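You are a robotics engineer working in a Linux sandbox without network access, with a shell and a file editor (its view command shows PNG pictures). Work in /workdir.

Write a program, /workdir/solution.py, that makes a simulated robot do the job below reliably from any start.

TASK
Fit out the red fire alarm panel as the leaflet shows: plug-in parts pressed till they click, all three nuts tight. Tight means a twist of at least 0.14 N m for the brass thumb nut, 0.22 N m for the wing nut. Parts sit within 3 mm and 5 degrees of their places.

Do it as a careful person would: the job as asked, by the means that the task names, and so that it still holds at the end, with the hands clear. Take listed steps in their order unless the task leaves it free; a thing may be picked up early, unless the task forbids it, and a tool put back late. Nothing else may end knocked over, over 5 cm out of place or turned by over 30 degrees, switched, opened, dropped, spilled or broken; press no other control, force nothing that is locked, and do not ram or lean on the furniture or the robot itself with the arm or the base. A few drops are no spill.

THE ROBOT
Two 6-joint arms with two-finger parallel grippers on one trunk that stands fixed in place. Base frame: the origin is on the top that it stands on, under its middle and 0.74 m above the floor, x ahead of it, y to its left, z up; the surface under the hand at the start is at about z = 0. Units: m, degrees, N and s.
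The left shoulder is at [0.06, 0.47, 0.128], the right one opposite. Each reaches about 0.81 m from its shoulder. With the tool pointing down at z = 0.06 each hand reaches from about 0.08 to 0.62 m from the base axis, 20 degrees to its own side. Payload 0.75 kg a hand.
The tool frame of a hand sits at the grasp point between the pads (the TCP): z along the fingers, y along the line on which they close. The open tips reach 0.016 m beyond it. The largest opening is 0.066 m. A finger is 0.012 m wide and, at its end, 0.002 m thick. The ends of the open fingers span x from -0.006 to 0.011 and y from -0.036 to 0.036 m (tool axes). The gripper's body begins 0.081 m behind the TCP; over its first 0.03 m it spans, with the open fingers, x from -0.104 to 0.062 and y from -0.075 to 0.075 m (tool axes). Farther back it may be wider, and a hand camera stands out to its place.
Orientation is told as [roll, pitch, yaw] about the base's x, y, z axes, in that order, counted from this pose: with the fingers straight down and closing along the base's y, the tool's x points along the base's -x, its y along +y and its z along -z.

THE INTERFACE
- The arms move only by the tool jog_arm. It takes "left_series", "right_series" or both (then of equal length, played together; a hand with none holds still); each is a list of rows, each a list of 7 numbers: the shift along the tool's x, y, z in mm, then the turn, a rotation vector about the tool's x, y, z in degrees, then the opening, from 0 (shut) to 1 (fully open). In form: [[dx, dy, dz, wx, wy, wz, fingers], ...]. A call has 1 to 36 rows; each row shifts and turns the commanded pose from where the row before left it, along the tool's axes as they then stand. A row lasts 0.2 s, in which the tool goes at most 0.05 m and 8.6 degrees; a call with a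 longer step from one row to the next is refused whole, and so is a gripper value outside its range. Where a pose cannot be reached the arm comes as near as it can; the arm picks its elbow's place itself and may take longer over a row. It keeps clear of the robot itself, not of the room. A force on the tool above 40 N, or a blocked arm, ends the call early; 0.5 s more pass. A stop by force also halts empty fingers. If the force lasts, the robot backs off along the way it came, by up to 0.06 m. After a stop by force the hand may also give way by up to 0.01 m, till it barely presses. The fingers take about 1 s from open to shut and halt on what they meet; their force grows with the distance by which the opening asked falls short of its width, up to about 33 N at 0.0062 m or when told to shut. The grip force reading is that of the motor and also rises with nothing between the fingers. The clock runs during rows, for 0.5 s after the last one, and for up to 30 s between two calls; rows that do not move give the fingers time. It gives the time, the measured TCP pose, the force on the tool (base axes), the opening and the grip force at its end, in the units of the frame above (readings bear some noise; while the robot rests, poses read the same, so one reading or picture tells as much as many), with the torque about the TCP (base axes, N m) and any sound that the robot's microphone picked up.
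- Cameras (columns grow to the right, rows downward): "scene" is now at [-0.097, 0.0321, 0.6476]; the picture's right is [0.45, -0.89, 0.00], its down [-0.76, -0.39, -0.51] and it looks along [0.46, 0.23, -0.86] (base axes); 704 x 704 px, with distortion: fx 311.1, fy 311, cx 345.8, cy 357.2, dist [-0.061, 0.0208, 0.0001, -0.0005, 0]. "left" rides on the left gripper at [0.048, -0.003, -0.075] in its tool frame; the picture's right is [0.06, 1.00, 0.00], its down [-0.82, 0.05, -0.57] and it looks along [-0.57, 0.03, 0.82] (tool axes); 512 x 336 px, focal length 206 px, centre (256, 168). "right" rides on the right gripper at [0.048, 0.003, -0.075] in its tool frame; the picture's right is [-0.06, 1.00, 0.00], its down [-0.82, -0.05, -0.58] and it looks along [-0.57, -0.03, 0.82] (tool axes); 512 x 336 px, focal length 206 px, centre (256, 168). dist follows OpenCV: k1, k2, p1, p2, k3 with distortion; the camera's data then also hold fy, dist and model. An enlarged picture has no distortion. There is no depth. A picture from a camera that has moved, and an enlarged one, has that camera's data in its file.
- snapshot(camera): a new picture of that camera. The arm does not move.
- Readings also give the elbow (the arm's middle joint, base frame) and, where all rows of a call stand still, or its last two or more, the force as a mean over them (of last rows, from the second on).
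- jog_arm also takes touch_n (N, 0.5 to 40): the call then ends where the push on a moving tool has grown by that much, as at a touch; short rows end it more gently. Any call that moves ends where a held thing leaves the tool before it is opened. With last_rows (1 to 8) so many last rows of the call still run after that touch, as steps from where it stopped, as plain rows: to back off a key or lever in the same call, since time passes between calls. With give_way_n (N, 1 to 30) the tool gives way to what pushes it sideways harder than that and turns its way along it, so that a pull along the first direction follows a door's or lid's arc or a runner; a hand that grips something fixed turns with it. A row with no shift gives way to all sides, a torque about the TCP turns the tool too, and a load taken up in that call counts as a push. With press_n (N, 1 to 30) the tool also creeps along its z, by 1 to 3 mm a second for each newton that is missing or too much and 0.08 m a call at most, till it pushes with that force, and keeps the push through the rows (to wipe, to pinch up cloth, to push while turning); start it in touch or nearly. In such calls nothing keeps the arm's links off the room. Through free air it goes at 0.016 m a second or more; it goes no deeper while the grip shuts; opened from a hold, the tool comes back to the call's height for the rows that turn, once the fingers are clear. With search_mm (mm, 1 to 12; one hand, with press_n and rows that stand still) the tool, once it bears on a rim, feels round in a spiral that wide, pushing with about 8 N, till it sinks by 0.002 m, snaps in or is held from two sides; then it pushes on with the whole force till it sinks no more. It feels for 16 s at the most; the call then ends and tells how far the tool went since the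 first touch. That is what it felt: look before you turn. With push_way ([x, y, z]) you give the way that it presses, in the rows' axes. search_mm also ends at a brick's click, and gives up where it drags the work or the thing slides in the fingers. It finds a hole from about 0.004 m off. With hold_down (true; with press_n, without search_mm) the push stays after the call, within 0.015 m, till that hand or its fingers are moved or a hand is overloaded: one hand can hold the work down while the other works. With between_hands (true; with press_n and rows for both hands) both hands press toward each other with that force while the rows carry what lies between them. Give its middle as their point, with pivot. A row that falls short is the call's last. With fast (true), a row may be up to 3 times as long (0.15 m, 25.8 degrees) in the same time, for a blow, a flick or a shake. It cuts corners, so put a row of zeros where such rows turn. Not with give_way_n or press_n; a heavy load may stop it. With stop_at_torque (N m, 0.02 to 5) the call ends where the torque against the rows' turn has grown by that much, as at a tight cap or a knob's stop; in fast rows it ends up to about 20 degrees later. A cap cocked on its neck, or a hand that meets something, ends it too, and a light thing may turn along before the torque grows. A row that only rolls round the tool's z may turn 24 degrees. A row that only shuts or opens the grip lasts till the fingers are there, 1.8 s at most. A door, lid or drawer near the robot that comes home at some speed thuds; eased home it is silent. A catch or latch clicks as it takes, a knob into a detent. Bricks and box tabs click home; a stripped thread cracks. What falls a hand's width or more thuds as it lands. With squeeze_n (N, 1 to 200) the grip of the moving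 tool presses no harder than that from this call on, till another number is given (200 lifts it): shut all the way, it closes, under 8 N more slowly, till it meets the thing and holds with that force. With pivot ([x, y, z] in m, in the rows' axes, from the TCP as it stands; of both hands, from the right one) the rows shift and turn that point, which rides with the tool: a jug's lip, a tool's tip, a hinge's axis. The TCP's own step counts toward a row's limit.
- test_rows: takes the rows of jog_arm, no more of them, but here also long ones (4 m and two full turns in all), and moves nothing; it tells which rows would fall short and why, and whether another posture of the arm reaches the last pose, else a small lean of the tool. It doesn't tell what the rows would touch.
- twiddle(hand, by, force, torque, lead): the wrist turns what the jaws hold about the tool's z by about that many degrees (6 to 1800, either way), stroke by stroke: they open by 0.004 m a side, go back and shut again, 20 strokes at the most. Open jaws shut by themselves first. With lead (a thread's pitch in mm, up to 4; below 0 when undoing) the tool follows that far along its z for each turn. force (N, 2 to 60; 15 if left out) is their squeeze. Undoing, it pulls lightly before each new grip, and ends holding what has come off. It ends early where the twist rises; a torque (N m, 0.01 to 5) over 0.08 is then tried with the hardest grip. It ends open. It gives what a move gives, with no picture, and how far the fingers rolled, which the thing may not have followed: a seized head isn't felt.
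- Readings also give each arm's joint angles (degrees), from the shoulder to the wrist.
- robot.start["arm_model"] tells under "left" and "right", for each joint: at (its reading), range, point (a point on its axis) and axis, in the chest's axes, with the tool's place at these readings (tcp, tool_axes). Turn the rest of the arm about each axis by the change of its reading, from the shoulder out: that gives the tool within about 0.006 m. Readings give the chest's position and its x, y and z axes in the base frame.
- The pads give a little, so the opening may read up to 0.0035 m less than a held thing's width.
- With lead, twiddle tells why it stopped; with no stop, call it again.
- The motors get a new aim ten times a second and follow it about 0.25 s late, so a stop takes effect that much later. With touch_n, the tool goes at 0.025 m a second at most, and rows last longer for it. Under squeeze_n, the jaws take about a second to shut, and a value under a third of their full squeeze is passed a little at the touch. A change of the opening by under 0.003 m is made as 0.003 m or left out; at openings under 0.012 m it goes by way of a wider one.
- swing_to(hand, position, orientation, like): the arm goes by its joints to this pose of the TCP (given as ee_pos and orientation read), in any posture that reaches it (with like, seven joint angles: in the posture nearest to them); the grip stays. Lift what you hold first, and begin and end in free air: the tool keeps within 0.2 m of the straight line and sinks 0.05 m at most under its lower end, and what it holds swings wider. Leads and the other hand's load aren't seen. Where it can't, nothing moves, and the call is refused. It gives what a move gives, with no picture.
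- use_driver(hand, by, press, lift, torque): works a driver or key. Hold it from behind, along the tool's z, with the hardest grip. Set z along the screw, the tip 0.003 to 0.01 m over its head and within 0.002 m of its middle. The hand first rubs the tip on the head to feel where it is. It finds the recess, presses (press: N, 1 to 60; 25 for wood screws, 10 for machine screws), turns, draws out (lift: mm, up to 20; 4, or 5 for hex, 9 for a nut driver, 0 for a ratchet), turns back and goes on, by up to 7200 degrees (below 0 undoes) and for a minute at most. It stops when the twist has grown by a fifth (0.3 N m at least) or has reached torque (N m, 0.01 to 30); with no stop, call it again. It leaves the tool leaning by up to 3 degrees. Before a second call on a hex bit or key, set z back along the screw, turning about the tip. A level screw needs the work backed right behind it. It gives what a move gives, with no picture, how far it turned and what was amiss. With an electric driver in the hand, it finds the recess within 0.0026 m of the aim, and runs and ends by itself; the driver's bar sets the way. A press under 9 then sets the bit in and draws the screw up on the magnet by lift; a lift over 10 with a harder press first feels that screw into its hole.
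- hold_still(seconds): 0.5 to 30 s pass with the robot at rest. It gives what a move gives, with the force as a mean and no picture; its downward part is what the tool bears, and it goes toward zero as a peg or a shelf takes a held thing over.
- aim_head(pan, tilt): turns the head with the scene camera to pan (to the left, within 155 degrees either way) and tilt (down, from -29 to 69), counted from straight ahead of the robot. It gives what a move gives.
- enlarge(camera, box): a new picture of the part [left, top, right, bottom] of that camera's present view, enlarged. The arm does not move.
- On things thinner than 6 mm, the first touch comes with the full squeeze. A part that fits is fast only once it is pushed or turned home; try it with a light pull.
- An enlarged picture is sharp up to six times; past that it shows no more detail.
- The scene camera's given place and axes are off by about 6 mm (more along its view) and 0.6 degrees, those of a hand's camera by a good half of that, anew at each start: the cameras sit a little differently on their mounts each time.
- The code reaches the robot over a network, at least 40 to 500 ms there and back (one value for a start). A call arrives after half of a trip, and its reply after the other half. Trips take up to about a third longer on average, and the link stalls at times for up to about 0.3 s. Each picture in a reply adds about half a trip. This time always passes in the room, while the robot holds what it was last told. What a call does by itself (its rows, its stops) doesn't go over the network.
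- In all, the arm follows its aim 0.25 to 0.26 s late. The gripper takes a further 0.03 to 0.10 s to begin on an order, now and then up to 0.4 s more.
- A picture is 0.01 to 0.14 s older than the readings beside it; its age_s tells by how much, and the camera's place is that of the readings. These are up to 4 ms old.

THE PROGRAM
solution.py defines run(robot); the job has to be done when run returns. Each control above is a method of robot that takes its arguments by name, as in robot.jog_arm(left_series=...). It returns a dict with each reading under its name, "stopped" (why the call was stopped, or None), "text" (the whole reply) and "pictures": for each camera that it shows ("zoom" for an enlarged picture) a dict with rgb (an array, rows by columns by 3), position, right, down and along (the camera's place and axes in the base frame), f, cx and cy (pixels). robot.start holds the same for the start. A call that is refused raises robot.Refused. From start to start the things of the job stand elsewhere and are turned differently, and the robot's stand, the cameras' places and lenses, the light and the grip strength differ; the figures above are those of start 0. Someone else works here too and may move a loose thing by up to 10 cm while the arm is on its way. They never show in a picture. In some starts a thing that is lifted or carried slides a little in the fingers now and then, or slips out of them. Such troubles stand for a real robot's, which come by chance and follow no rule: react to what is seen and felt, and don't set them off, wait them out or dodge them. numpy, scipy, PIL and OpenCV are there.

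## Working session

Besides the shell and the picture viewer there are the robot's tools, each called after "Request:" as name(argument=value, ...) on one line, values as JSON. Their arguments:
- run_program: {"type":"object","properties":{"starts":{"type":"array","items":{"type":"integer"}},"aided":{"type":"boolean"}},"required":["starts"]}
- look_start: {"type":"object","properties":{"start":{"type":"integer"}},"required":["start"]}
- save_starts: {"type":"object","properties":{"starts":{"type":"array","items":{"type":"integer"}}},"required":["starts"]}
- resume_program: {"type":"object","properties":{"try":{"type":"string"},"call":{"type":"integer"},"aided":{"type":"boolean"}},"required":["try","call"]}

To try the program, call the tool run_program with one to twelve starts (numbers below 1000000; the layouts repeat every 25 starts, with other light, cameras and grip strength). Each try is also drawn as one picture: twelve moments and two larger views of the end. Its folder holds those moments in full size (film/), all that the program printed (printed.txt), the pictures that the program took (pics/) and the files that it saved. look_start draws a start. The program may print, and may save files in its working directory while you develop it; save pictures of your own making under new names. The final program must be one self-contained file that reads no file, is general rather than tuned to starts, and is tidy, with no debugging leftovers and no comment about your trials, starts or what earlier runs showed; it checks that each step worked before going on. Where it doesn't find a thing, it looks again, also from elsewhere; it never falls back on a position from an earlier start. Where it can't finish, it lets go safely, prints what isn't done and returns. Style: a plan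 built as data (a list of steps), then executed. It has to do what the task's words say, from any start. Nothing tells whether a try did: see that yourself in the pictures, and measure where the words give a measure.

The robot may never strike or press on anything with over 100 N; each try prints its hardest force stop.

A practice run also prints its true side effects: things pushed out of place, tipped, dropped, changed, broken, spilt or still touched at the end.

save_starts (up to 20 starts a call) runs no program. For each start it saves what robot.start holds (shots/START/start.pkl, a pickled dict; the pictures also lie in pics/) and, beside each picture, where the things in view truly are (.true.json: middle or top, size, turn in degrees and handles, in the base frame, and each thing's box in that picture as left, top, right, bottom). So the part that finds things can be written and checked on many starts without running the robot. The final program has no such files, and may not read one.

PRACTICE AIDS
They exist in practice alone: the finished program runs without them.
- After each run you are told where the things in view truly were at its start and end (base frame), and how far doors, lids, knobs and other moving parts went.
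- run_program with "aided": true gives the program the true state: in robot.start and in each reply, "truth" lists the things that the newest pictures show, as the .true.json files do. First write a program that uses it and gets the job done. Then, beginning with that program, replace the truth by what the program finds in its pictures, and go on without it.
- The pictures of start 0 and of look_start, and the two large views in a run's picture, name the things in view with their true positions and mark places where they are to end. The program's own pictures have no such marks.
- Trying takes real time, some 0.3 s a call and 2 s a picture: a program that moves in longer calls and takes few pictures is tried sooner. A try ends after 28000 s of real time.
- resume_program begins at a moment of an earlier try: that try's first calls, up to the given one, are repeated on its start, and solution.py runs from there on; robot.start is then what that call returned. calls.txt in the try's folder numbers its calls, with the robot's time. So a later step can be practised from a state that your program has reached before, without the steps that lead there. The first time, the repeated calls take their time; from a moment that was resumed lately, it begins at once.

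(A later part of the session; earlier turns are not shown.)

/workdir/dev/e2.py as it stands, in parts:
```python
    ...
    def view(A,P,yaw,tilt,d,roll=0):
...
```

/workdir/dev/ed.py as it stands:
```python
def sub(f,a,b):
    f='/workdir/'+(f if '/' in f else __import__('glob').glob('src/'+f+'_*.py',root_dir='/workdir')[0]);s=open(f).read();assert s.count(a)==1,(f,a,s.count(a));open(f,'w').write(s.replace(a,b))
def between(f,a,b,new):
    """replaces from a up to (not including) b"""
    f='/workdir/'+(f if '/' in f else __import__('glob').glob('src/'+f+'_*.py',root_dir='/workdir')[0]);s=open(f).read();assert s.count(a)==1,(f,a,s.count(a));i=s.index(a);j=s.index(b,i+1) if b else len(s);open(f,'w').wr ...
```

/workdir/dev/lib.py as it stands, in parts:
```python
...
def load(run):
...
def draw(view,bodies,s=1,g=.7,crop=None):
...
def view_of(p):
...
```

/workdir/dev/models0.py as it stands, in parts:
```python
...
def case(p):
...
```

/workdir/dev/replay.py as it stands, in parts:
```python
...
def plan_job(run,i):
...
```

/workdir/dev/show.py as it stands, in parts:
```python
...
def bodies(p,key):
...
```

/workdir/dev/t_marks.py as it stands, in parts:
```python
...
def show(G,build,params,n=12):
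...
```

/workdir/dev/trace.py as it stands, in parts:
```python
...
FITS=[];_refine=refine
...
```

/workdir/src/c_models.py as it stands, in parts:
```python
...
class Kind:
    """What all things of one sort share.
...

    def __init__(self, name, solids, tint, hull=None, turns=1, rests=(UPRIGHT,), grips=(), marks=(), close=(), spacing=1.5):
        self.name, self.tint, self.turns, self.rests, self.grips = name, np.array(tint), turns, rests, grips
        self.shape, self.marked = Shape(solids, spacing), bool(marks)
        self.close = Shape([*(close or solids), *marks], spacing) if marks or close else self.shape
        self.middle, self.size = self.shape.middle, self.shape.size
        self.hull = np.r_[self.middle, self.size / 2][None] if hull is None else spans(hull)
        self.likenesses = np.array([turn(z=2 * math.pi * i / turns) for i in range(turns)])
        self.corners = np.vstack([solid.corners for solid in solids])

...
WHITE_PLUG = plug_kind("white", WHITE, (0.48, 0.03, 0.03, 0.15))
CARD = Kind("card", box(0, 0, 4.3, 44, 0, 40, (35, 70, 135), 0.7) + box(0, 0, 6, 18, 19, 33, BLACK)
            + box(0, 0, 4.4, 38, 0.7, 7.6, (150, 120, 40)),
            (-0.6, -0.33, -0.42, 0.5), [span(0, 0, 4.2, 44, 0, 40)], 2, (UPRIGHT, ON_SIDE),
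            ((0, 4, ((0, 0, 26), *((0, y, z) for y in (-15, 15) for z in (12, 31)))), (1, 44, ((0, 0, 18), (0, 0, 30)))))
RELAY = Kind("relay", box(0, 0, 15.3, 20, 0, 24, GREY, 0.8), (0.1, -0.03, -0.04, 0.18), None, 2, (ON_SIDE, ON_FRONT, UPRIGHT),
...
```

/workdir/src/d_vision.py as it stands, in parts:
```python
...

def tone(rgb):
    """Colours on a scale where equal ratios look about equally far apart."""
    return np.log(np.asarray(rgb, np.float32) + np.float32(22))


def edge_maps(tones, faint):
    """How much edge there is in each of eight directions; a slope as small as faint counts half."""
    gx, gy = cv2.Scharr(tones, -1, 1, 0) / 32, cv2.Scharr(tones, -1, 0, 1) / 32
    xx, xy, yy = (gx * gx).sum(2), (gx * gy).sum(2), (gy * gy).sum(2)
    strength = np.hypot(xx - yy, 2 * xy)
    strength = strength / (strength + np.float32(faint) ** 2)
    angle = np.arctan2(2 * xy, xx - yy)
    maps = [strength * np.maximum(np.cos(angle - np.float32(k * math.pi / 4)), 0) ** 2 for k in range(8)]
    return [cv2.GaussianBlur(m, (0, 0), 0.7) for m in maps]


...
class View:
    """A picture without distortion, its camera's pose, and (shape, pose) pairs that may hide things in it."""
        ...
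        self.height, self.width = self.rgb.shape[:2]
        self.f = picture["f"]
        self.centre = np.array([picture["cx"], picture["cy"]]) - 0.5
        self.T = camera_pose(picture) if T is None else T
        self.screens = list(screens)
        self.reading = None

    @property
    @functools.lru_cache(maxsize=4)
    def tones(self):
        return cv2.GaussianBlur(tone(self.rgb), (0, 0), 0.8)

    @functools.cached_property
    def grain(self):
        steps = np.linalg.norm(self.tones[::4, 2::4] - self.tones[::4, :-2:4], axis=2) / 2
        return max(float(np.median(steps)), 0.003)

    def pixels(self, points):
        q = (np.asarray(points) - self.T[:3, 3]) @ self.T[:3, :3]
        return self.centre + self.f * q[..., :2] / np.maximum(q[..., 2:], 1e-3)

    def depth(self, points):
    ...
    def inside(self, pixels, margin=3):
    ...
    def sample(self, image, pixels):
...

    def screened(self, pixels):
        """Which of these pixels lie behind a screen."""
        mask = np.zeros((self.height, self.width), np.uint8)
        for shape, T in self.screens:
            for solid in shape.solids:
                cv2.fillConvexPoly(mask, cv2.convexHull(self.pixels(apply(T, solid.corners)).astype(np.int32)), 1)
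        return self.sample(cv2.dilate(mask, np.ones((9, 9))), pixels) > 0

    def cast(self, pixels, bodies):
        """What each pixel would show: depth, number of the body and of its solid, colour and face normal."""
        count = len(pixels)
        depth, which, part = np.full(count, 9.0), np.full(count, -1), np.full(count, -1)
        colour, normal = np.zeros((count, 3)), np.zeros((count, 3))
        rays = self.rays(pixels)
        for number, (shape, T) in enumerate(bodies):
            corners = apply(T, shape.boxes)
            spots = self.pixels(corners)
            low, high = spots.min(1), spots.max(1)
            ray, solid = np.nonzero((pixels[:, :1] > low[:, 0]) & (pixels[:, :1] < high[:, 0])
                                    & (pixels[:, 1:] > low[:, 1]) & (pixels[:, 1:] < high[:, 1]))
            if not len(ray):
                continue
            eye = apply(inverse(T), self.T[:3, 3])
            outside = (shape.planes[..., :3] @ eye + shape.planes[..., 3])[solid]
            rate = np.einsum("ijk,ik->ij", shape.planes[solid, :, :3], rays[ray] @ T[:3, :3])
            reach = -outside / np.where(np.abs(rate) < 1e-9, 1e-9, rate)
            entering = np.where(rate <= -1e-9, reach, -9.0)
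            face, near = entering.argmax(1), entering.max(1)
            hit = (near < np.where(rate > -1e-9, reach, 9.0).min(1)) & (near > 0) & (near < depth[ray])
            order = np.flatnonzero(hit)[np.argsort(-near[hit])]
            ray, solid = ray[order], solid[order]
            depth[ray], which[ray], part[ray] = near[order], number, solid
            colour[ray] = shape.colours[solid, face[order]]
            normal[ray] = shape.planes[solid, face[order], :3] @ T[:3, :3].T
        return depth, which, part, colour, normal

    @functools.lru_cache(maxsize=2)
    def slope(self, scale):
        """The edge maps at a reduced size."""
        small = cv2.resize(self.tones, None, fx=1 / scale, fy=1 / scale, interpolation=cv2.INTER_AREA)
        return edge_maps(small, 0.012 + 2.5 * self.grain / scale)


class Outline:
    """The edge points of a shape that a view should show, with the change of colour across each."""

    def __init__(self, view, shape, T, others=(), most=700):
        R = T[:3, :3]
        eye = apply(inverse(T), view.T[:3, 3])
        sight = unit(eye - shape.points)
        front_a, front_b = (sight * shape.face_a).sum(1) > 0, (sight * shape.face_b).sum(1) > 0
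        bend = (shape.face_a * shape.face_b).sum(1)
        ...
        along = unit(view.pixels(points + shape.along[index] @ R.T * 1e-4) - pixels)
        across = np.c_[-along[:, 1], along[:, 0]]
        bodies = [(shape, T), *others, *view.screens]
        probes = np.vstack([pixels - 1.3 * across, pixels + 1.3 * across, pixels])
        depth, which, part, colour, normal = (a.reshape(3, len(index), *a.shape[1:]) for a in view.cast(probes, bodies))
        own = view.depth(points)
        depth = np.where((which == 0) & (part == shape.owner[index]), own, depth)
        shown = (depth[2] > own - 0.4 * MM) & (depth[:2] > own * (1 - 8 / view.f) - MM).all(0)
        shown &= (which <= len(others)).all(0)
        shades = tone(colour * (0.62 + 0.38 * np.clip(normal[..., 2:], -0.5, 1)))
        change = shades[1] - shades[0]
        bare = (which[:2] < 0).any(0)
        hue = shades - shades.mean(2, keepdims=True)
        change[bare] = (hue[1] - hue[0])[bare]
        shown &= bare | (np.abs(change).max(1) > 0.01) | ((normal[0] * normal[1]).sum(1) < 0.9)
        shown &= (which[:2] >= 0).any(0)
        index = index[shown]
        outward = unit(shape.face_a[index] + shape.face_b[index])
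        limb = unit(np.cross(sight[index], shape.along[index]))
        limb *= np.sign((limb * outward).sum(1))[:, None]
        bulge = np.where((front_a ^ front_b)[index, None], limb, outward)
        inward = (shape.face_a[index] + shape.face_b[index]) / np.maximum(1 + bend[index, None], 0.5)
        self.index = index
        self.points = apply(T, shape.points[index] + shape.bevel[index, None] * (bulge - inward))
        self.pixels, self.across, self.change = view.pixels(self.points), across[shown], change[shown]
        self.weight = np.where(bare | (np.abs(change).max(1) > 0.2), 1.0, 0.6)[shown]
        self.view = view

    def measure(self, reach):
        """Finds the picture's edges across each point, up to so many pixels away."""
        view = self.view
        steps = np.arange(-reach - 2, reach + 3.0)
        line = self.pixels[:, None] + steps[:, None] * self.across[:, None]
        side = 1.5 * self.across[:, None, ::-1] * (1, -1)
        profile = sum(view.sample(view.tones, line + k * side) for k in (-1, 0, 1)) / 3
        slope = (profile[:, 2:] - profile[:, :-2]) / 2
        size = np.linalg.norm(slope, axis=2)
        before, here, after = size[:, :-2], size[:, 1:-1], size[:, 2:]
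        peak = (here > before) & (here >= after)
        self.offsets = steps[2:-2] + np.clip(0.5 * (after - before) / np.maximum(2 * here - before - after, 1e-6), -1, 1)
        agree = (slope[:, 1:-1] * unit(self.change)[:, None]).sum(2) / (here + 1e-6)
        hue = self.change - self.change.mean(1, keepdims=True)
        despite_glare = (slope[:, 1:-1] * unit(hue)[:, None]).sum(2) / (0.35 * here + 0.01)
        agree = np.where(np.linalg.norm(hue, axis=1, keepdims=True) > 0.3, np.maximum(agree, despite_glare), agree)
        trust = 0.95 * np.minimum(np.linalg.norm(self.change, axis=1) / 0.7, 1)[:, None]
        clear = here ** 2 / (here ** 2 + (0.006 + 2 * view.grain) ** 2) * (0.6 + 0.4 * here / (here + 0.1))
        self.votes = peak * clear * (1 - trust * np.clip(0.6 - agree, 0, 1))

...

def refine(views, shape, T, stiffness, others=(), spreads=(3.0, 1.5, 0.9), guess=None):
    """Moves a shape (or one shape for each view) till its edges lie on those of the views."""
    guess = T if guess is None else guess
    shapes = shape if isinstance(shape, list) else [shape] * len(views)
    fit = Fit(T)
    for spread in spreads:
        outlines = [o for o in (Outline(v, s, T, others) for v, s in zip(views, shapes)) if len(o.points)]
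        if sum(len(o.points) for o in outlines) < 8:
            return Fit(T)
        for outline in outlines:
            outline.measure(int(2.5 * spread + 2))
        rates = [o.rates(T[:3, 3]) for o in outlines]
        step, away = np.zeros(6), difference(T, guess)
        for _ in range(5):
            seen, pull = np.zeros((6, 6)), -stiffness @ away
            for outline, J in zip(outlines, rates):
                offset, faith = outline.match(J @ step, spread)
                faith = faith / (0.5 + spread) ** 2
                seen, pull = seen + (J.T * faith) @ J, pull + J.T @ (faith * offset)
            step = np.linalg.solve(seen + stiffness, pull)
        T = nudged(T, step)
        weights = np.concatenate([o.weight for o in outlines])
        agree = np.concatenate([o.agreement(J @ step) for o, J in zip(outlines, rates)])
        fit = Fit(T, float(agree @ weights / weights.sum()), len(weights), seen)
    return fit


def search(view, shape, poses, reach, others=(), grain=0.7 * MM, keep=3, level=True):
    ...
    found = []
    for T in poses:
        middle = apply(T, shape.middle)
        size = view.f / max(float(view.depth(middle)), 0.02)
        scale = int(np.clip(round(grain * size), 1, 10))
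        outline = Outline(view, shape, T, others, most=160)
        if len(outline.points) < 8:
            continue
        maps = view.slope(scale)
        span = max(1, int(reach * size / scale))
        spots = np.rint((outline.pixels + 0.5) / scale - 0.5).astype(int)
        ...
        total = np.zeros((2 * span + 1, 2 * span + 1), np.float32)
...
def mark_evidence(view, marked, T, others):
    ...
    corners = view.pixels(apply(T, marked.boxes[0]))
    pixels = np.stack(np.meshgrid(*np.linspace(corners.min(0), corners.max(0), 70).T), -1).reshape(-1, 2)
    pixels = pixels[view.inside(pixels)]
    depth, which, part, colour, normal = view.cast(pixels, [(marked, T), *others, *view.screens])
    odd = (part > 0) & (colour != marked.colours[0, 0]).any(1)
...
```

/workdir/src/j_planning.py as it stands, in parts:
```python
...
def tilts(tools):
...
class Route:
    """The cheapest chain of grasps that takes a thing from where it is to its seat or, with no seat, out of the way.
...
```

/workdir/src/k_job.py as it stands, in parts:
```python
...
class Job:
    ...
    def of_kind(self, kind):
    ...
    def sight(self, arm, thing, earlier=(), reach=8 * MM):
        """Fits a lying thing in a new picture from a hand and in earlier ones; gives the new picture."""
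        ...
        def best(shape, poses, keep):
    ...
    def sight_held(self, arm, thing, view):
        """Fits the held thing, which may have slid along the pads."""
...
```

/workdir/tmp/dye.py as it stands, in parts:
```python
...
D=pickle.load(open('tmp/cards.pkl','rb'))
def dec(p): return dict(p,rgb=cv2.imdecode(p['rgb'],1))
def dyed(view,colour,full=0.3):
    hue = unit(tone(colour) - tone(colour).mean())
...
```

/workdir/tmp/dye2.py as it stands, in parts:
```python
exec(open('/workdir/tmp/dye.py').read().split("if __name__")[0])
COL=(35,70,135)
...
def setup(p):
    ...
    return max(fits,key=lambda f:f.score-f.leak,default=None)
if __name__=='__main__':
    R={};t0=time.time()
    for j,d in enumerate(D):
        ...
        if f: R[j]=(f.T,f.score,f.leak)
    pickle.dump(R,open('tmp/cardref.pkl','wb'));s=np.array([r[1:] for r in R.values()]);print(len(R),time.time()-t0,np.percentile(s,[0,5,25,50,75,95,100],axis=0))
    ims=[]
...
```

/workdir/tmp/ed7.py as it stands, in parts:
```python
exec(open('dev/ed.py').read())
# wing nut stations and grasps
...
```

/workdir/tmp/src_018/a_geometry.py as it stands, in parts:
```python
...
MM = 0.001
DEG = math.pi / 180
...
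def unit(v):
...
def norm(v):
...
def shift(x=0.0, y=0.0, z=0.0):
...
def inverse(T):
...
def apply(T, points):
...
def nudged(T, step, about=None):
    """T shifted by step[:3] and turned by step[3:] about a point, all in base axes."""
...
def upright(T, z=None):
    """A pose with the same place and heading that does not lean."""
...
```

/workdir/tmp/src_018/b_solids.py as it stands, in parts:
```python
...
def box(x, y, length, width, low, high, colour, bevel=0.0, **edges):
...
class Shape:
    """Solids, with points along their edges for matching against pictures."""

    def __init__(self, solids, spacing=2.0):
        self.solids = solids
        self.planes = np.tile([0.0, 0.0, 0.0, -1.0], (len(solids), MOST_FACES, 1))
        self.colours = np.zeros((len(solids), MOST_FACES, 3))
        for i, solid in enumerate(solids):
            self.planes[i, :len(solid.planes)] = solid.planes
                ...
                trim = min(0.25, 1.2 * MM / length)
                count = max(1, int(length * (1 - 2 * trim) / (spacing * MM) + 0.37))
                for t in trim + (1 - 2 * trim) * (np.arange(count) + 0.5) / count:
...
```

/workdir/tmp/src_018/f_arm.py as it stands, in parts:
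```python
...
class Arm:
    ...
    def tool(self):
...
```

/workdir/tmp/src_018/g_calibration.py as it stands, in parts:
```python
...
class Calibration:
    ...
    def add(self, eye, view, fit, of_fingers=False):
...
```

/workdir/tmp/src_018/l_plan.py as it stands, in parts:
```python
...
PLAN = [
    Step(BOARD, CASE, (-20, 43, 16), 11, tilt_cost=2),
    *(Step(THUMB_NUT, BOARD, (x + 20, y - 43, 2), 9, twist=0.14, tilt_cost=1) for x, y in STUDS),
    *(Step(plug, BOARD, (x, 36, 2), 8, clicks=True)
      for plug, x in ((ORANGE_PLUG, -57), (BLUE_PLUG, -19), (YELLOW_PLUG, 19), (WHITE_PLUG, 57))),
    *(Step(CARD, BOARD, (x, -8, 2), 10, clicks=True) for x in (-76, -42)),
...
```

View /workdir/tmp/a.jpg

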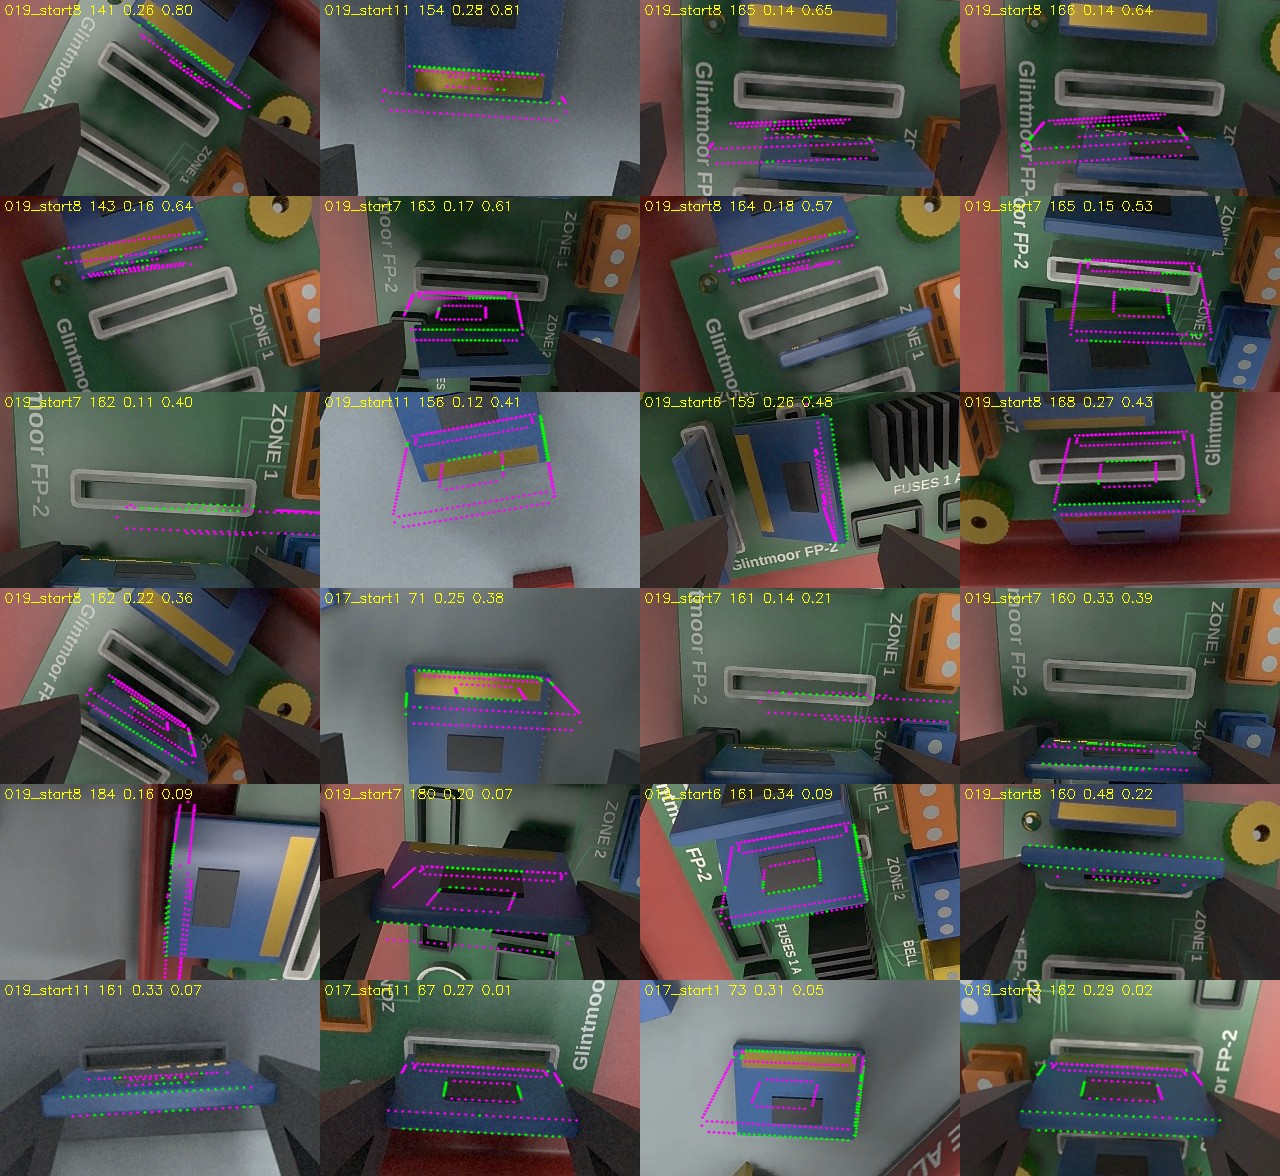

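```bash
cd /workdir; rm -rf tmp/src_019; cp -r src tmp/src_019; cat > tmp/dye3.py <<'EOF'
exec(open('/workdir/tmp/dye2.py').read().split("if __name__=='__main__':\n    R")[0])
if 'old' in sys.argv: CARD.shape.dye=None
R=pickle.load(open('tmp/cardref.pkl','rb'));rng=np.random.default_rng(1);res={'sight':[],'held':[]};bad=[];t0=time.time()
for j,(T,sc,lk) in R.items():
    if sc-lk<.33: continue
    p=dec(D[j])
    for rep in range(2):
        J,A,v,t=setup(p);top=apply(T,(0,0,.033))
        if t.holder:
            n=np.r_[rng.normal(0,1.5),0,rng.normal(0,1),0,rng.normal(0,1.5),0]/U;n=(n.reshape(2,3)@A.tool[:3,:3].T).ravel()
            if rng.random()<.15: n[2]+=6*MM
            t.grasp=t.gripped=inverse(A.tool)@nudged(T,n,top);J.sight_held(A,t,v);got=A.tool@t.grasp;pt=(0,0,0)
        else:
            t.T=nudged(T,rng.normal(0,1,6)*(2,2,1,1,1,2)/U,top);t.examined=True;pt=(0,0,.03)
            try: J.sight(A,t)
            except Trouble: pass
            got=t.T if t.T is not None else shift(1)
        e=(apply(got,pt)-apply(T,pt))@T[:3,:3]*1000
        if not t.holder and got[2,2]>.9: e=(apply(got,pt)-apply(T,pt))@T[:3,:3]*1000
        res[p['what']].append([*np.abs(e),max(f.score for f in FITS)])
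        if abs(e[0])>1.5: bad.append((j,T,got,e))
for k,r in res.items():
    r=np.array(r);print(k,len(r),'x>1,2,3:',[(r[:,0]>a).sum() for a in(1,2,3)],'y>1.5',(r[:,1]>1.5).sum(),'z>2',(r[:,2]>2).sum(),'median',np.median(r,0),'score5%',np.percentile(r[:,3],5))
print(time.time()-t0);ims=[];seen=set()
for j,T,got,e in sorted(bad,key=lambda b:-abs(b[3][0])):
    if j in seen or len(ims)>=16: continue
    seen.add(j);v=view_of(dec(D[j]))
    for X in (T,got):
        im=draw(v,[(CARD.shape,X)],1)[80:256,86:426].copy();cv2.putText(im,f"{D[j]['run']} {D[j]['i']} {e.round(1)}",(4,14),0,.45,(255,255,0));ims.append(im)
if ims and 'old' not in sys.argv: out(ims,4)
EOF
cat > tmp/ed8.py <<'EOF'
exec(open('dev/ed.py').read())
sub('b','''    """Solids, with points along their edges for matching against pictures."""

    def __init__(self, solids, spacing=2.0):
        self.solids = solids
''','''    """Solids, with points along their edges for matching against pictures.

    dye: a colour by which a thin shape is told from the edges that run beside it."""

    def __init__(self, solids, spacing=2.0, dye=None):
        self.solids, self.dye = solids, dye
''')
sub('c','marks=(), close=(), spacing=1.5):','marks=(), close=(), spacing=1.5, dye=None):')
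sub('c','Shape(solids, spacing), bool(marks)','Shape(solids, spacing, dye), bool(marks)')
sub('c','CARD = Kind("card", box(0, 0, 4.3, 44, 0, 40, (35, 70, 135), 0.7)','CARD_BLUE = (35, 70, 135)\nCARD = Kind("card", box(0, 0, 4.3, 44, 0, 40, CARD_BLUE, 0.7)')
sub('c','(1, 44, ((0, 0, 18), (0, 0, 30)))))','(1, 44, ((0, 0, 18), (0, 0, 30)))), dye=CARD_BLUE)')
sub('d','''def edge_maps(''','''def chroma(tones):
    return tones - tones.mean(-1, keepdims=True)


def dye_share(chromas, dye):
    """How much of a hue there is in colours, from 0 to 1."""
    hue = unit(chroma(tone(dye)))
    along = chromas @ hue
    return np.clip((along - np.linalg.norm(chromas - along[..., None] * hue, axis=-1) - 0.03) / 0.3, 0, 1)


def edge_maps(''')
sub('d','''    @functools.lru_cache(maxsize=4)
    def tones''','''    @functools.lru_cache(maxsize=6)
    def tones''')
sub('d','''    def pixels(self, points):''','''    @functools.lru_cache(maxsize=3)
    def stain(self, dye):
        """How much of a hue each pixel has, once the colour cast is taken off."""
        chromas = chroma(self.tones)
        some = chromas[::4, ::4].reshape(-1, 3)
        return dye_share(chromas - np.average(some, 0, np.exp(-100 * (some ** 2).sum(1)) + 1e-9), dye).astype(np.float32)

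    @functools.lru_cache(maxsize=3)
    def dyed(self, dye):
        """The view with nothing but that hue left in it, on even grey."""
        rgb = 85 + self.stain(dye)[..., None] * (np.array(dye) - 85)
        return View(dict(rgb=rgb, f=self.f, cx=self.centre[0] + 0.5, cy=self.centre[1] + 0.5), self.T, self.screens)

    def pixels(self, points):''')
sub('d','hue = shades - shades.mean(2, keepdims=True)','hue = chroma(shades)')
sub('d','hue = self.change - self.change.mean(1, keepdims=True)','hue = chroma(self.change)')
sub('d','''def refine(views,''','''def spill(view, shape, T, others):
    """The share of a shape's dye in the picture round it that lies outside it and belongs to nothing else."""
    corners = view.pixels(apply(T, shape.boxes.reshape(-1, 3)))
    margin = 7 * MM * view.f / max(float(view.depth(apply(T, shape.middle))), 0.02)
    pixels = pixel_grid(view, corners.min(0) - margin, corners.max(0) + margin)
    if not len(pixels):
        return 1.0
    own = view.behind([(shape, T)], pixels, 5)
    _, which, _, colour, _ = view.cast(pixels, [*others, *view.screens])
    foreign = (which >= len(others)) | (dye_share(chroma(tone(colour)), shape.dye) > 0.3)
    stain = view.sample(view.stain(shape.dye), pixels)
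    return float((stain @ ~(own | foreign) + 3) / (stain @ (own | ~foreign) + 3))


def refine(views,''')
between('d','    def screened(self, pixels):','    def cast(','''    def behind(self, bodies, pixels, blur):
        """Which of these pixels lie within the outlines of some bodies."""
        mask = np.zeros((self.height, self.width), np.uint8)
        for shape, T in bodies:
            for solid in shape.solids:
                cv2.fillConvexPoly(mask, cv2.convexHull(self.pixels(apply(T, solid.corners)).astype(np.int32)), 1)
        return self.sample(cv2.dilate(mask, np.ones((blur, blur))), pixels) > 0

''')
sub('d','''class Outline:''','''def pixel_grid(view, low, high):
    pixels = np.stack(np.meshgrid(*np.linspace(low, high, 70).T), -1).reshape(-1, 2)
    return pixels[view.inside(pixels)]


class Outline:''')
sub('d','''    pixels = np.stack(np.meshgrid(*np.linspace(corners.min(0), corners.max(0), 70).T), -1).reshape(-1, 2)
    pixels = pixels[view.inside(pixels)]
''','''    pixels = pixel_grid(view, corners.min(0), corners.max(0))
''')
sub('d','''        outlines = [o for o in (Outline(v, s, T, others) for v, s in zip(views, shapes)) if len(o.points)]
''','''        outlines = [Outline(v.dyed(s.dye) if s.dye and spread > 3 else v, s, T, others) for v, s in zip(views, shapes)]
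        outlines = [outline for outline in outlines if len(outline.points)]
''')
sub('d','''len(weights), seen)
    return fit''','''len(weights), seen)
    if shapes[-1].dye:
        fit.score -= max(spill(views[-1], shapes[-1], T, others) - 0.04, 0)
    return fit''')
sub('d','maps = view.slope(scale)','maps = (view.dyed(shape.dye) if shape.dye else view).slope(scale)')
EOF
python3 tmp/ed8.py; grep -n "screened" src/*.py
```

```text
src/i_survey.py:77:            better = (inside > margin) & (view.depth(self.points) > 0.03) & ~view.screened(pixels)
```

```bash
cd /workdir; sed -i 's/~view.screened(pixels)/~view.behind(view.screens, pixels, 9)/' src/i_survey.py; python3 - <<'EOF'
s=open('tmp/dye.py').read();s=s.replace("def dyed(view","def dyed_(view").replace("w=dyed(","w=dyed_(");open('tmp/dye.py','w').write(s)
s=open('tmp/dye2.py').read();s=s.replace("w=dyed(","w=dyed_(");open('tmp/dye2.py','w').write(s)
EOF
(python3 tmp/dye3.py old > tmp/o1.txt 2>&1 &); python3 tmp/dye3.py; cat tmp/o1.txt
```

```text
sight 216 x>1,2,3: [np.int64(30), np.int64(14), np.int64(10)] y>1.5 59 z>2 48 median [0.246 0.378 1.127 0.612] score5% 0.37684125794607687
held 238 x>1,2,3: [np.int64(61), np.int64(25), np.int64(13)] y>1.5 0 z>2 70 median [0.256 0.025 0.883 0.565] score5% 0.27892757139931107
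129.53655433654785
sight 216 x>1,2,3: [np.int64(18), np.int64(13), np.int64(12)] y>1.5 52 z>2 46 median [0.208 0.315 1.015 0.63 ] score5% 0.500641813961759
held 238 x>1,2,3: [np.int64(70), np.int64(39), np.int64(24)] y>1.5 2 z>2 65 median [0.268 0.032 0.702 0.586] score5% 0.4484284113013793
56.41802000999451
```

View /workdir/tmp/a.jpg

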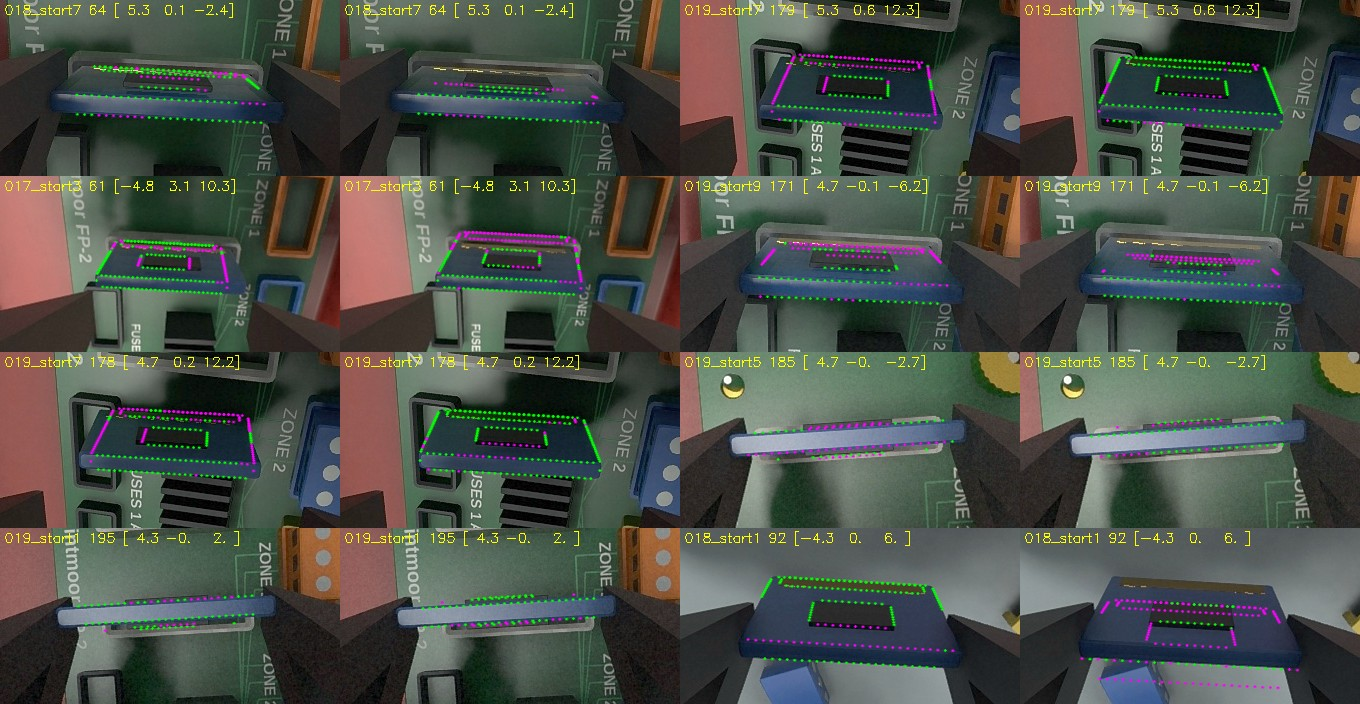

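```bash
cd /workdir; cat > tmp/ed9.py <<'EOF'
exec(open('dev/ed.py').read())
sub('b','count = max(1, int(','count = max(4 if dye else 1, int(')
sub('d','shown &= (which <= len(others)).all(0)','shown &= (which <= len(others)).all(0) | bool(shape.dye)')
sub('d','''        outlines = [Outline(v.dyed(s.dye) if s.dye and spread > 3 else v, s, T, others) for v, s in zip(views, shapes)]
        outlines = [outline for outline in outlines if len(outline.points)]
''','''        outlines = [o for o in (Outline(v, s, T, others) for v, s in zip(views, shapes)) if len(o.points)]
''')
sub('d','maps = (view.dyed(shape.dye) if shape.dye else view).slope(scale)','maps = view.slope(scale, shape.dye)')
between('d','''    @functools.lru_cache(maxsize=3)
    def dyed''','    def pixels(self','')
between('d','    def slope(self, scale):','def pixel_grid','''    def slope(self, scale, dye=None):
        """The edge maps at a reduced size; where a dye is sought, half of them is its own edges."""
        def small(image):
            return np.atleast_3d(cv2.resize(image, None, fx=1 / scale, fy=1 / scale, interpolation=cv2.INTER_AREA))

        maps = edge_maps(small(self.tones), 0.012 + 2.5 * self.grain / scale)
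        return [(a + b) / 2 for a, b in zip(maps, edge_maps(small(self.stain(dye)).repeat(3, 2), 0.12))] if dye else maps


''')
sub('d','''        profile = sum(view.sample(view.tones, line + k * side) for k in (-1, 0, 1)) / 3
''','''        profile = sum(view.sample(view.tones, line + k * side) for k in (-1, 0, 1)) / 3
        if self.dye:
            profile = profile + DW * view.sample(view.stain(self.dye), line)[..., None] * unit(chroma(tone(self.dye)))
''')
sub('d','''        self.view = view

''','''        self.view, self.dye = view, shape.dye

''')
sub('d','def tone(rgb):','DW = float(os.environ.get("DW", 0.4))\ndef tone(rgb):')
EOF
python3 tmp/ed9.py; sed -i 's/maxsize=6)$/maxsize=4)/' src/d_vision.py
cat > tmp/dye4.py <<'EOF'
exec(open('/workdir/tmp/dye2.py').read().split("if __name__=='__main__':\n    R")[0])
if 'old' in sys.argv: CARD.shape=CARD.close=Shape(CARD.shape.solids,1.5)
R=pickle.load(open('tmp/cardref.pkl','rb'));rng=np.random.default_rng(1);t0=time.time()
seqs=[list(g) for k,g in itertools.groupby([j for j in range(len(D))],lambda j:(D[j]['run'],D[j]['what'])) if k[1]=='held']
rows=[];show=[]
for s in seqs:
    s=[j for j in s[:3] if j in R and R[j][1]-R[j][2]>.25]
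    if len(s)<2: continue
    ps=[dec(D[j]) for j in s]
    # prior from the pick: upright, standing on the mat 40 mm lower
    g0=inverse(ps[0]['tool'])@upright(R[s[0]][0],.0455 if R[s[0]][0][2,3]>.0425 or 1 else .04);est=[];sc=[]
    for rep in range(4):
        n=np.r_[rng.normal(0,1.2),0,rng.normal(0,1),0,rng.normal(0,1.5),0]/U;g=gp=nudged(g0,n,apply(g0,(0,0,.03)))
        for k,p in enumerate(ps):
            J,A,v,t=setup(p)
            if k==1 and rep==3: g=gp=inverse(A.tool)@shift(z=6*MM)@A.tool@g
            t.grasp,t.gripped=g,gp;J.sight_held(A,t,v);g=t.grasp
            est.append(((inverse(g0)@g)[:3,3]*1000,rep,k,A.tool@g));sc.append(max(f.score for f in FITS))
    E=np.array([e[0] for e in est]);m=np.median(E,0);d=E-m
    rows+=[[*x,e[1],c] for x,e,c in zip(d,est,sc)]
    w=np.abs(d[:,0]).argmax();show.append((abs(d[w,0]),s[est[w][2]],est[w][3],ps[est[w][2]]['tool']@g0@shift(*m/1000),m))
    if 'v' in sys.argv: print(D[s[0]]['run'],D[s[0]]['i'],'tilt',int(tilts(ps[0]['tool'])/DEG),m.round(1),np.abs(d).max(0).round(1),round(np.mean(sc),2))
r=np.array(rows);a=np.abs(r);print(len(r),'x>1,2,3',[int((a[:,0]>k).sum()) for k in(1,2,3)],'z>2,4',[int((a[:,2]>k).sum()) for k in(2,4)],'med',np.median(a,0).round(2),'offset rms',np.sqrt(np.mean([s[4]**2 for s in show],0)).round(2),round(time.time()-t0))
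if 'v' in sys.argv:
  ims=[]
  for e,j,X,Y,m in sorted(show,key=lambda s:-s[0])[:12]:
    v=view_of(dec(D[j]));im=draw(v,[(CARD.shape,X)],1)[80:256,86:426].copy();cv2.putText(im,f"{D[j]['run']} {D[j]['i']} {e:.1f}",(4,14),0,.45,(255,255,0));ims.append(im)
  out(ims,4)
EOF
(python3 tmp/dye4.py old > tmp/o1.txt 2>&1; DW=0 python3 tmp/dye4.py >> tmp/o1.txt 2>&1) & python3 tmp/dye4.py v; wait; cat tmp/o1.txt
```

```text
016_start3 52 tilt 1 [-0.1 -0.  -6.6] [1.1 0.  2.1] 0.63
017_start1 78 tilt 15 [-0.2 -0.  -1.2] [0.  0.1 0.2] 0.67
017_start11 65 tilt 0 [ 0.3  0.1 -6. ] [1.7 0.1 2.3] 0.55
017_start11 73 tilt 30 [-4.  -0.   1.3] [6.2 0.2 4.1] 0.6
017_start3 57 tilt 0 [ 1.5  0.1 -5.1] [1.3 0.1 2.6] 0.51
018_start1 88 tilt 0 [-1.1 -0.1 -0.7] [1.1 0.1 2.4] 0.59
018_start1 92 tilt 0 [-0.2  0.3 -9. ] [1.4 0.2 3.7] 0.52
018_start1 100 tilt 26 [2.  0.4 1.7] [2.6 0.5 3.9] 0.57
018_start7 53 tilt 0 [-0.1  0.   0.3] [1.2 0.2 2.7] 0.62
018_start7 61 tilt 14 [-1.7 -1.  -2.5] [1.3 1.  4.3] 0.52
019_start0 142 tilt 0 [-0.1  0.1 -0.3] [0.2 0.1 0.3] 0.69
019_start0 150 tilt 14 [-0.4 -0.2 -3.4] [0.9 0.9 5.2] 0.52
019_start1 179 tilt 0 [-0.2  0.2 -0.7] [1.3 0.1 2.8] 0.56
019_start1 183 tilt 0 [ 0.   0.1 -7.9] [1.3 0.2 3.2] 0.59
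019_start1 191 tilt 26 [-0.7 -0.2  0.4] [2.  0.3 2.6] 0.63
019_start10 135 tilt 27 [-2.6  0.1 -0.8] [2.3 0.7 7.1] 0.57
019_start10 142 tilt 17 [ 0.5 -0.2 -0.6] [1.9 0.4 7.6] 0.44
019_start11 152 tilt 0 [-0.  -0.   1.4] [1.4 0.2 3.1] 0.61
019_start11 161 tilt 17 [-0.8 -0.2 -0.7] [2.8 1.  8.6] 0.42
019_start2 133 tilt 15 [ 0.2 -0.   0.8] [0.2 0.  0.2] 0.67
019_start2 141 tilt 26 [3.9 0.6 2.6] [3.5 0.6 7.4] 0.56
019_start3 144 tilt 0 [-0.1  0.  -1.7] [0.1 0.  0.1] 0.68
019_start3 148 tilt 0 [-1.1  0.1 -9.4] [1.  0.1 2.2] 0.58
019_start3 156 tilt 0 [-0.1  0.  -2.3] [0.1 0.  0.2] 0.7
019_start3 160 tilt 0 [-0.3 -0.1 -6.9] [0.1 0.4 0.4] 0.54
019_start4 157 tilt 27 [-2.1 -0.   3.3] [1.9 1.3 2.8] 0.62
019_start4 165 tilt 13 [-1.2  0.1  0.6] [4.9 0.7 6.1] 0.3
019_start5 182 tilt 27 [ 4.9  0.  -4. ] [4.6 0.2 7.2] 0.57
019_start5 190 tilt 13 [ 3.3 -2.7 -1.2] [8.1 2.  1.6] 0.52
019_start6 147 tilt 26 [2.  0.2 0.2] [ 3.1  0.7 10.4] 0.55
019_start6 155 tilt 14 [ 2.9 -2.3  1. ] [7.8 1.6 7. ] 0.52
019_start6 178 tilt 32 [ 0.8 -0.  -0. ] [3.1 0.  5.1] 0.22
019_start7 146 tilt 0 [-0.1  0.   1.2] [1.1 0.1 2.6] 0.66
019_start7 154 tilt 14 [-2.5  0.1 -4.3] [3.8 0.8 5.2] 0.47
019_start7 181 tilt 1 [0.1 0.  4.7] [0.1 0.  0.5] 0.57
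019_start8 137 tilt 17 [-2.6 -0.4  3.3] [4.9 1.  3.9] 0.43
019_start8 158 tilt 32 [ 1.8 -0.  -1. ] [4.  0.4 3.3] 0.47
019_start9 160 tilt 0 [-0.1  0.1  0.1] [1.2 0.1 2.2] 0.66
019_start9 168 tilt 12 [-3.3 -2.1  0.3] [1.3 1.5 7.8] 0.56
428 x>1,2,3 [96, 38, 22] z>2,4 [102, 34] med [0.12 0.07 0.38 1.5  0.57] offset rms [1.83 0.7  3.63] 93
428 x>1,2,3 [99, 55, 33] z>2,4 [95, 44] med [0.13 0.04 0.49 1.5  0.56] offset rms [1.66 0.65 3.96] 59
428 x>1,2,3 [80, 45, 22] z>2,4 [82, 34] med [0.11 0.05 0.48 1.5  0.54] offset rms [1.46 0.69 3.98] 96
```

View /workdir/tmp/a.jpg

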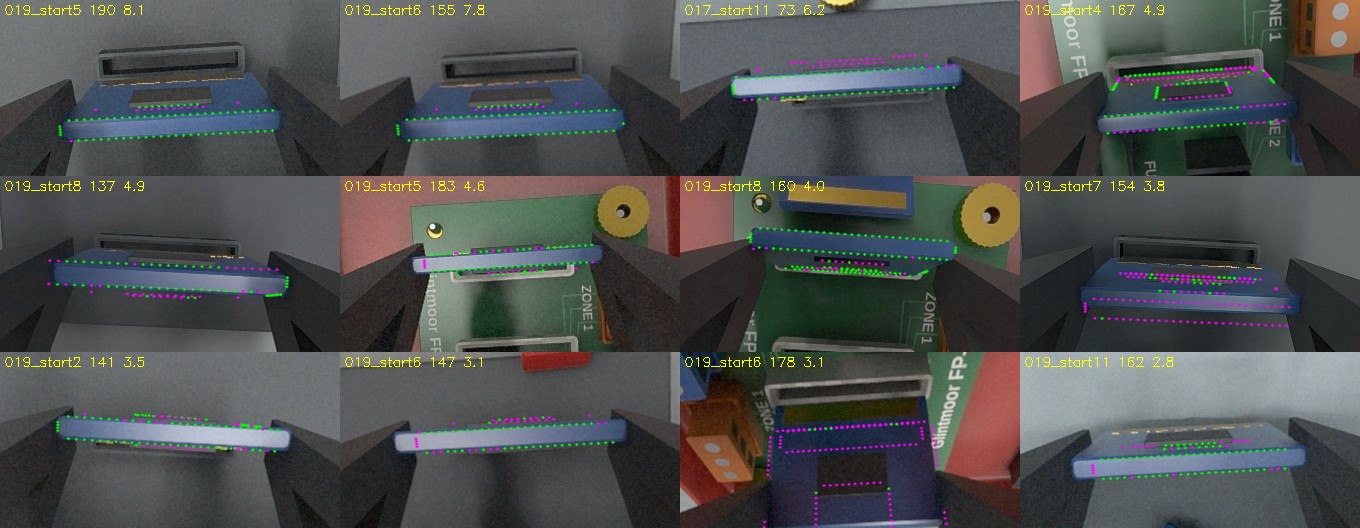

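```bash
cd /workdir; cat > tmp/t11.py <<'EOF'
exec(open('/workdir/dev/replay.py').read())
for k in range(12):
    run=f'019_start{k}';L=pickle.load(open(f'runs/{run}/log.pkl','rb'))
    i=next(i for i,p in enumerate(L) if p.get('tag')=='examined' and any(s[0]=='card' and s[1] is not None and norm(View(dict(p,rgb=np.zeros((336,512,3))),p['T']).pixels(apply(s[1],CARD.middle))-(256,168))<50 for s in p['after']))
    J=plan_job(run,i);print('start',k,'case',J.case.T[:2,3].round(2))
    for st in (7,8):
      for c in J.of_kind(CARD):
        seat=J.seat(PLAN[st]);r=Route(J.arms,J.things,c,seat,0)
        tot=r.first_costs+r.seat_costs;best={}
        for a in range(2):
            for g in np.flatnonzero(np.isfinite(tot[a])):
                T=r.tools[g];t=round(float(tilts(T))/DEG*(-np.sign(T[2,0]) or 1))
                key=('lr'[a],int(r.widths[g]),t);best[key]=min(best.get(key,99),tot[a,g])
        print('  ',st,round(c.T[1,3],2),' '.join(f'{a}{"E" if w>9 else "f"}{t:+d}:{v:.1f}' for (a,w,t),v in sorted(best.items(),key=lambda x:x[1])[:7]))
EOF
python3 tmp/t11.py
```

```text
start 0 case [0.34 0.29]
   7 0.07 lE+0:0.9 lE+15:1.0 lE-15:1.2 lE+30:1.6 lE-30:1.7 lE+45:2.5 lf+0:3.7
   7 0.01 lE+15:1.1 lE-15:1.3 lE+30:1.7 lE-30:1.9 lE+45:3.6 lE-45:3.9 lf-15:4.0
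   8 0.07 lE+0:0.9 lE+15:1.0 lE-15:1.2 lE+30:1.5 lE-30:1.7 lE+45:2.5 lf+0:3.7
   8 0.01 lE+15:1.1 lE-15:1.3 lE+30:1.7 lE-30:1.9 lE+45:3.6 lE-45:3.9 lE+0:4.1
start 1 case [0.35 0.03]
   7 -0.24 rE-45:2.5 rE+45:2.7
   7 -0.19 rE-45:3.0 rE+45:3.1
   8 -0.24 rE-30:2.2 rE-45:2.5 rE+45:2.5 rE+30:2.8 rf+45:13.2
   8 -0.19 rE-30:2.2 rE+30:2.8 rE+45:2.9 rE-45:3.0 rf+45:12.5
start 2 case [0.34 0.19]
   7 -0.09 lE+30:1.6 lE-30:1.8 lE+45:3.2 lE-45:3.4 lE-15:3.8 lE+15:5.5 lf-30:7.3
   7 -0.03 lE+15:1.0 lE-15:1.2 lE+30:1.5 lE-30:1.7 lE+45:2.5 lE-45:3.5 lf-15:4.2
   8 -0.09 lE+30:1.6 lE-30:1.8 lE+45:3.2 lE-45:3.4 lE-15:3.9 lE+15:5.6 lf+45:7.4
   8 -0.03 lE+15:1.0 lE-15:1.2 lE+30:1.5 lE-30:1.7 lE+45:2.5 lE-45:3.5 lf-15:4.2
start 3 case [0.35 0.13]
   7 -0.14 lE-45:5.9 lE+45:7.2
   7 -0.09 lE+45:2.5 lE-30:3.7 lE+30:4.8 lf-45:10.5 lf+45:10.9
   8 -0.14 lE-45:6.0 lE+45:7.3
   8 -0.09 lE+45:2.6 lE-30:3.8 lE+30:4.9 lf+45:11.6 lf-45:11.8
start 4 case [ 0.34 -0.01]
   7 -0.24 rE-30:1.7 rE+30:2.0 rE+45:2.8 rE-45:3.1 rf-45:10.7 rf+45:11.2
   7 -0.3 rE-30:1.7 rE+30:2.0 rE-45:2.5 rE+45:2.6 rf-45:12.9 rf+45:13.0
   8 -0.24 rE-30:1.6 rE+30:1.6 rE-15:2.4 rE+45:2.8 rE-45:3.1 rE+15:3.5 rf-30:5.8
   8 -0.3 rE-30:1.6 rE+30:1.6 rE-15:2.4 rE-45:2.5 rE+45:2.6 rE+15:3.6 rf-30:5.7
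start 5 case [ 0.34 -0.  ]
   7 -0.29 rE-30:1.8 rE+30:2.2 rE-45:2.5 rE+45:2.6 rf-45:12.2 rf+45:12.4
   7 -0.23 rE-30:1.8 rE+30:2.2 rE+45:2.8 rE-45:3.1 rf-45:10.1 rf+45:10.6
   8 -0.29 rE-30:1.6 rE+30:1.6 rE-45:2.5 rE+45:2.6 rE-15:2.8 rE+15:4.3 rf-30:5.7
   8 -0.23 rE-30:1.6 rE+30:1.6 rE+45:2.8 rE-15:2.8 rE-45:3.1 rE+15:4.3 rf-30:5.8
start 6 case [ 0.35 -0.01]
   7 -0.29 rE-30:1.7 rE+30:2.0 rE-45:2.5 rE+45:2.6 rf-45:9.6 rf+45:10.5
   7 -0.23 rE-30:1.7 rE+30:2.0 rE+45:2.8 rE-45:3.1 rf-45:8.5 rf+45:8.6
   8 -0.29 rE-30:1.6 rE+30:1.6 rE-15:2.3 rE-45:2.5 rE+45:2.6 rE+15:3.4 rf-30:4.9
   8 -0.23 rE-30:1.6 rE+30:1.6 rE-15:2.3 rE+45:2.8 rE-45:3.1 rE+15:3.4 rf-30:5.0
start 7 case [0.34 0.29]
   7 0.04 lE+15:1.0 lE-15:1.2 lE+0:1.2 lE+30:1.6 lE-30:1.7 lE+45:2.5 lf-15:3.9
   7 -0.01 lE-15:1.4 lE+15:1.5 lE+30:1.6 lE-30:1.7 lE+45:2.9 lf-30:4.5 lf-15:4.8
   8 0.04 lE+15:1.0 lE-15:1.2 lE+0:1.2 lE+30:1.5 lE-30:1.7 lE+45:2.5 lf+0:4.0
   8 -0.01 lE-15:1.4 lE+15:1.5 lE+30:1.5 lE-30:1.7 lE+45:2.9 lf-30:4.7 lE-45:4.9
start 8 case [0.2 0.2]
   7 -0.08 lE-45:3.1 lE-30:3.4 lE+45:3.9 lE+30:5.2 lf+45:10.9
   7 -0.03 lE-30:1.9 lE-15:2.2 lE+30:2.5 lE+15:2.9 lf-30:4.6 lf+30:4.9 lf+45:6.0
   8 -0.08 lE-45:3.1 lE-30:3.4 lE+45:3.9 lE+30:5.3 lf-45:9.7 lf+45:10.6
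   8 -0.03 lE-15:1.7 lE-30:1.9 lE+15:2.5 lE+30:2.6 lf-30:4.6 lf+30:4.7 lf-45:5.6
start 9 case [0.33 0.29]
   7 0.07 lE+0:0.9 lE+15:1.0 lE-15:1.2 lE+30:1.5 lE-30:1.7 lE+45:2.5 lf+0:3.7
   7 0.01 lE+15:1.1 lE-15:1.3 lE+30:1.6 lE-30:1.7 lE+45:3.0 lE+0:3.4 lf-15:3.9
   8 0.07 lE+0:0.9 lE+15:1.0 lE-15:1.2 lE+30:1.5 lE-30:1.7 lE+45:2.5 lf+0:3.7
   8 0.01 lE+15:1.1 lE-15:1.3 lE+30:1.6 lE-30:1.8 lE+45:3.1 lE+0:3.4 lf-15:4.1
start 10 case [ 0.34 -0.01]
   7 -0.29 rE-30:1.6 rE+30:1.9 rE-45:2.5 rE+45:2.6 rf-45:9.6 rf+45:10.5
   7 -0.24 rE-30:1.6 rE+30:1.9 rE+45:2.8 rE-45:3.2 rf-45:8.7 rf+45:8.9
   8 -0.29 rE-30:1.6 rE+30:1.6 rE-15:2.1 rE-45:2.5 rE+45:2.6 rE+15:3.1 rf-30:4.9
   8 -0.24 rE-30:1.6 rE+30:1.6 rE-15:2.1 rE+45:2.8 rE+15:3.1 rE-45:3.2 rf-30:5.0
start 11 case [0.34 0.03]
   7 -0.24 rE-45:2.8 rE+45:2.8
   7 -0.18 rE-45:3.2 rE+45:3.3
   8 -0.24 rE-30:2.1 rE+45:2.7 rE+30:2.7 rE-45:2.7 rf+45:12.2 rf-45:12.8
   8 -0.18 rE-30:2.1 rE+30:2.7 rE+45:3.1 rE-45:3.1 rf+45:11.3 rf-45:11.7
```

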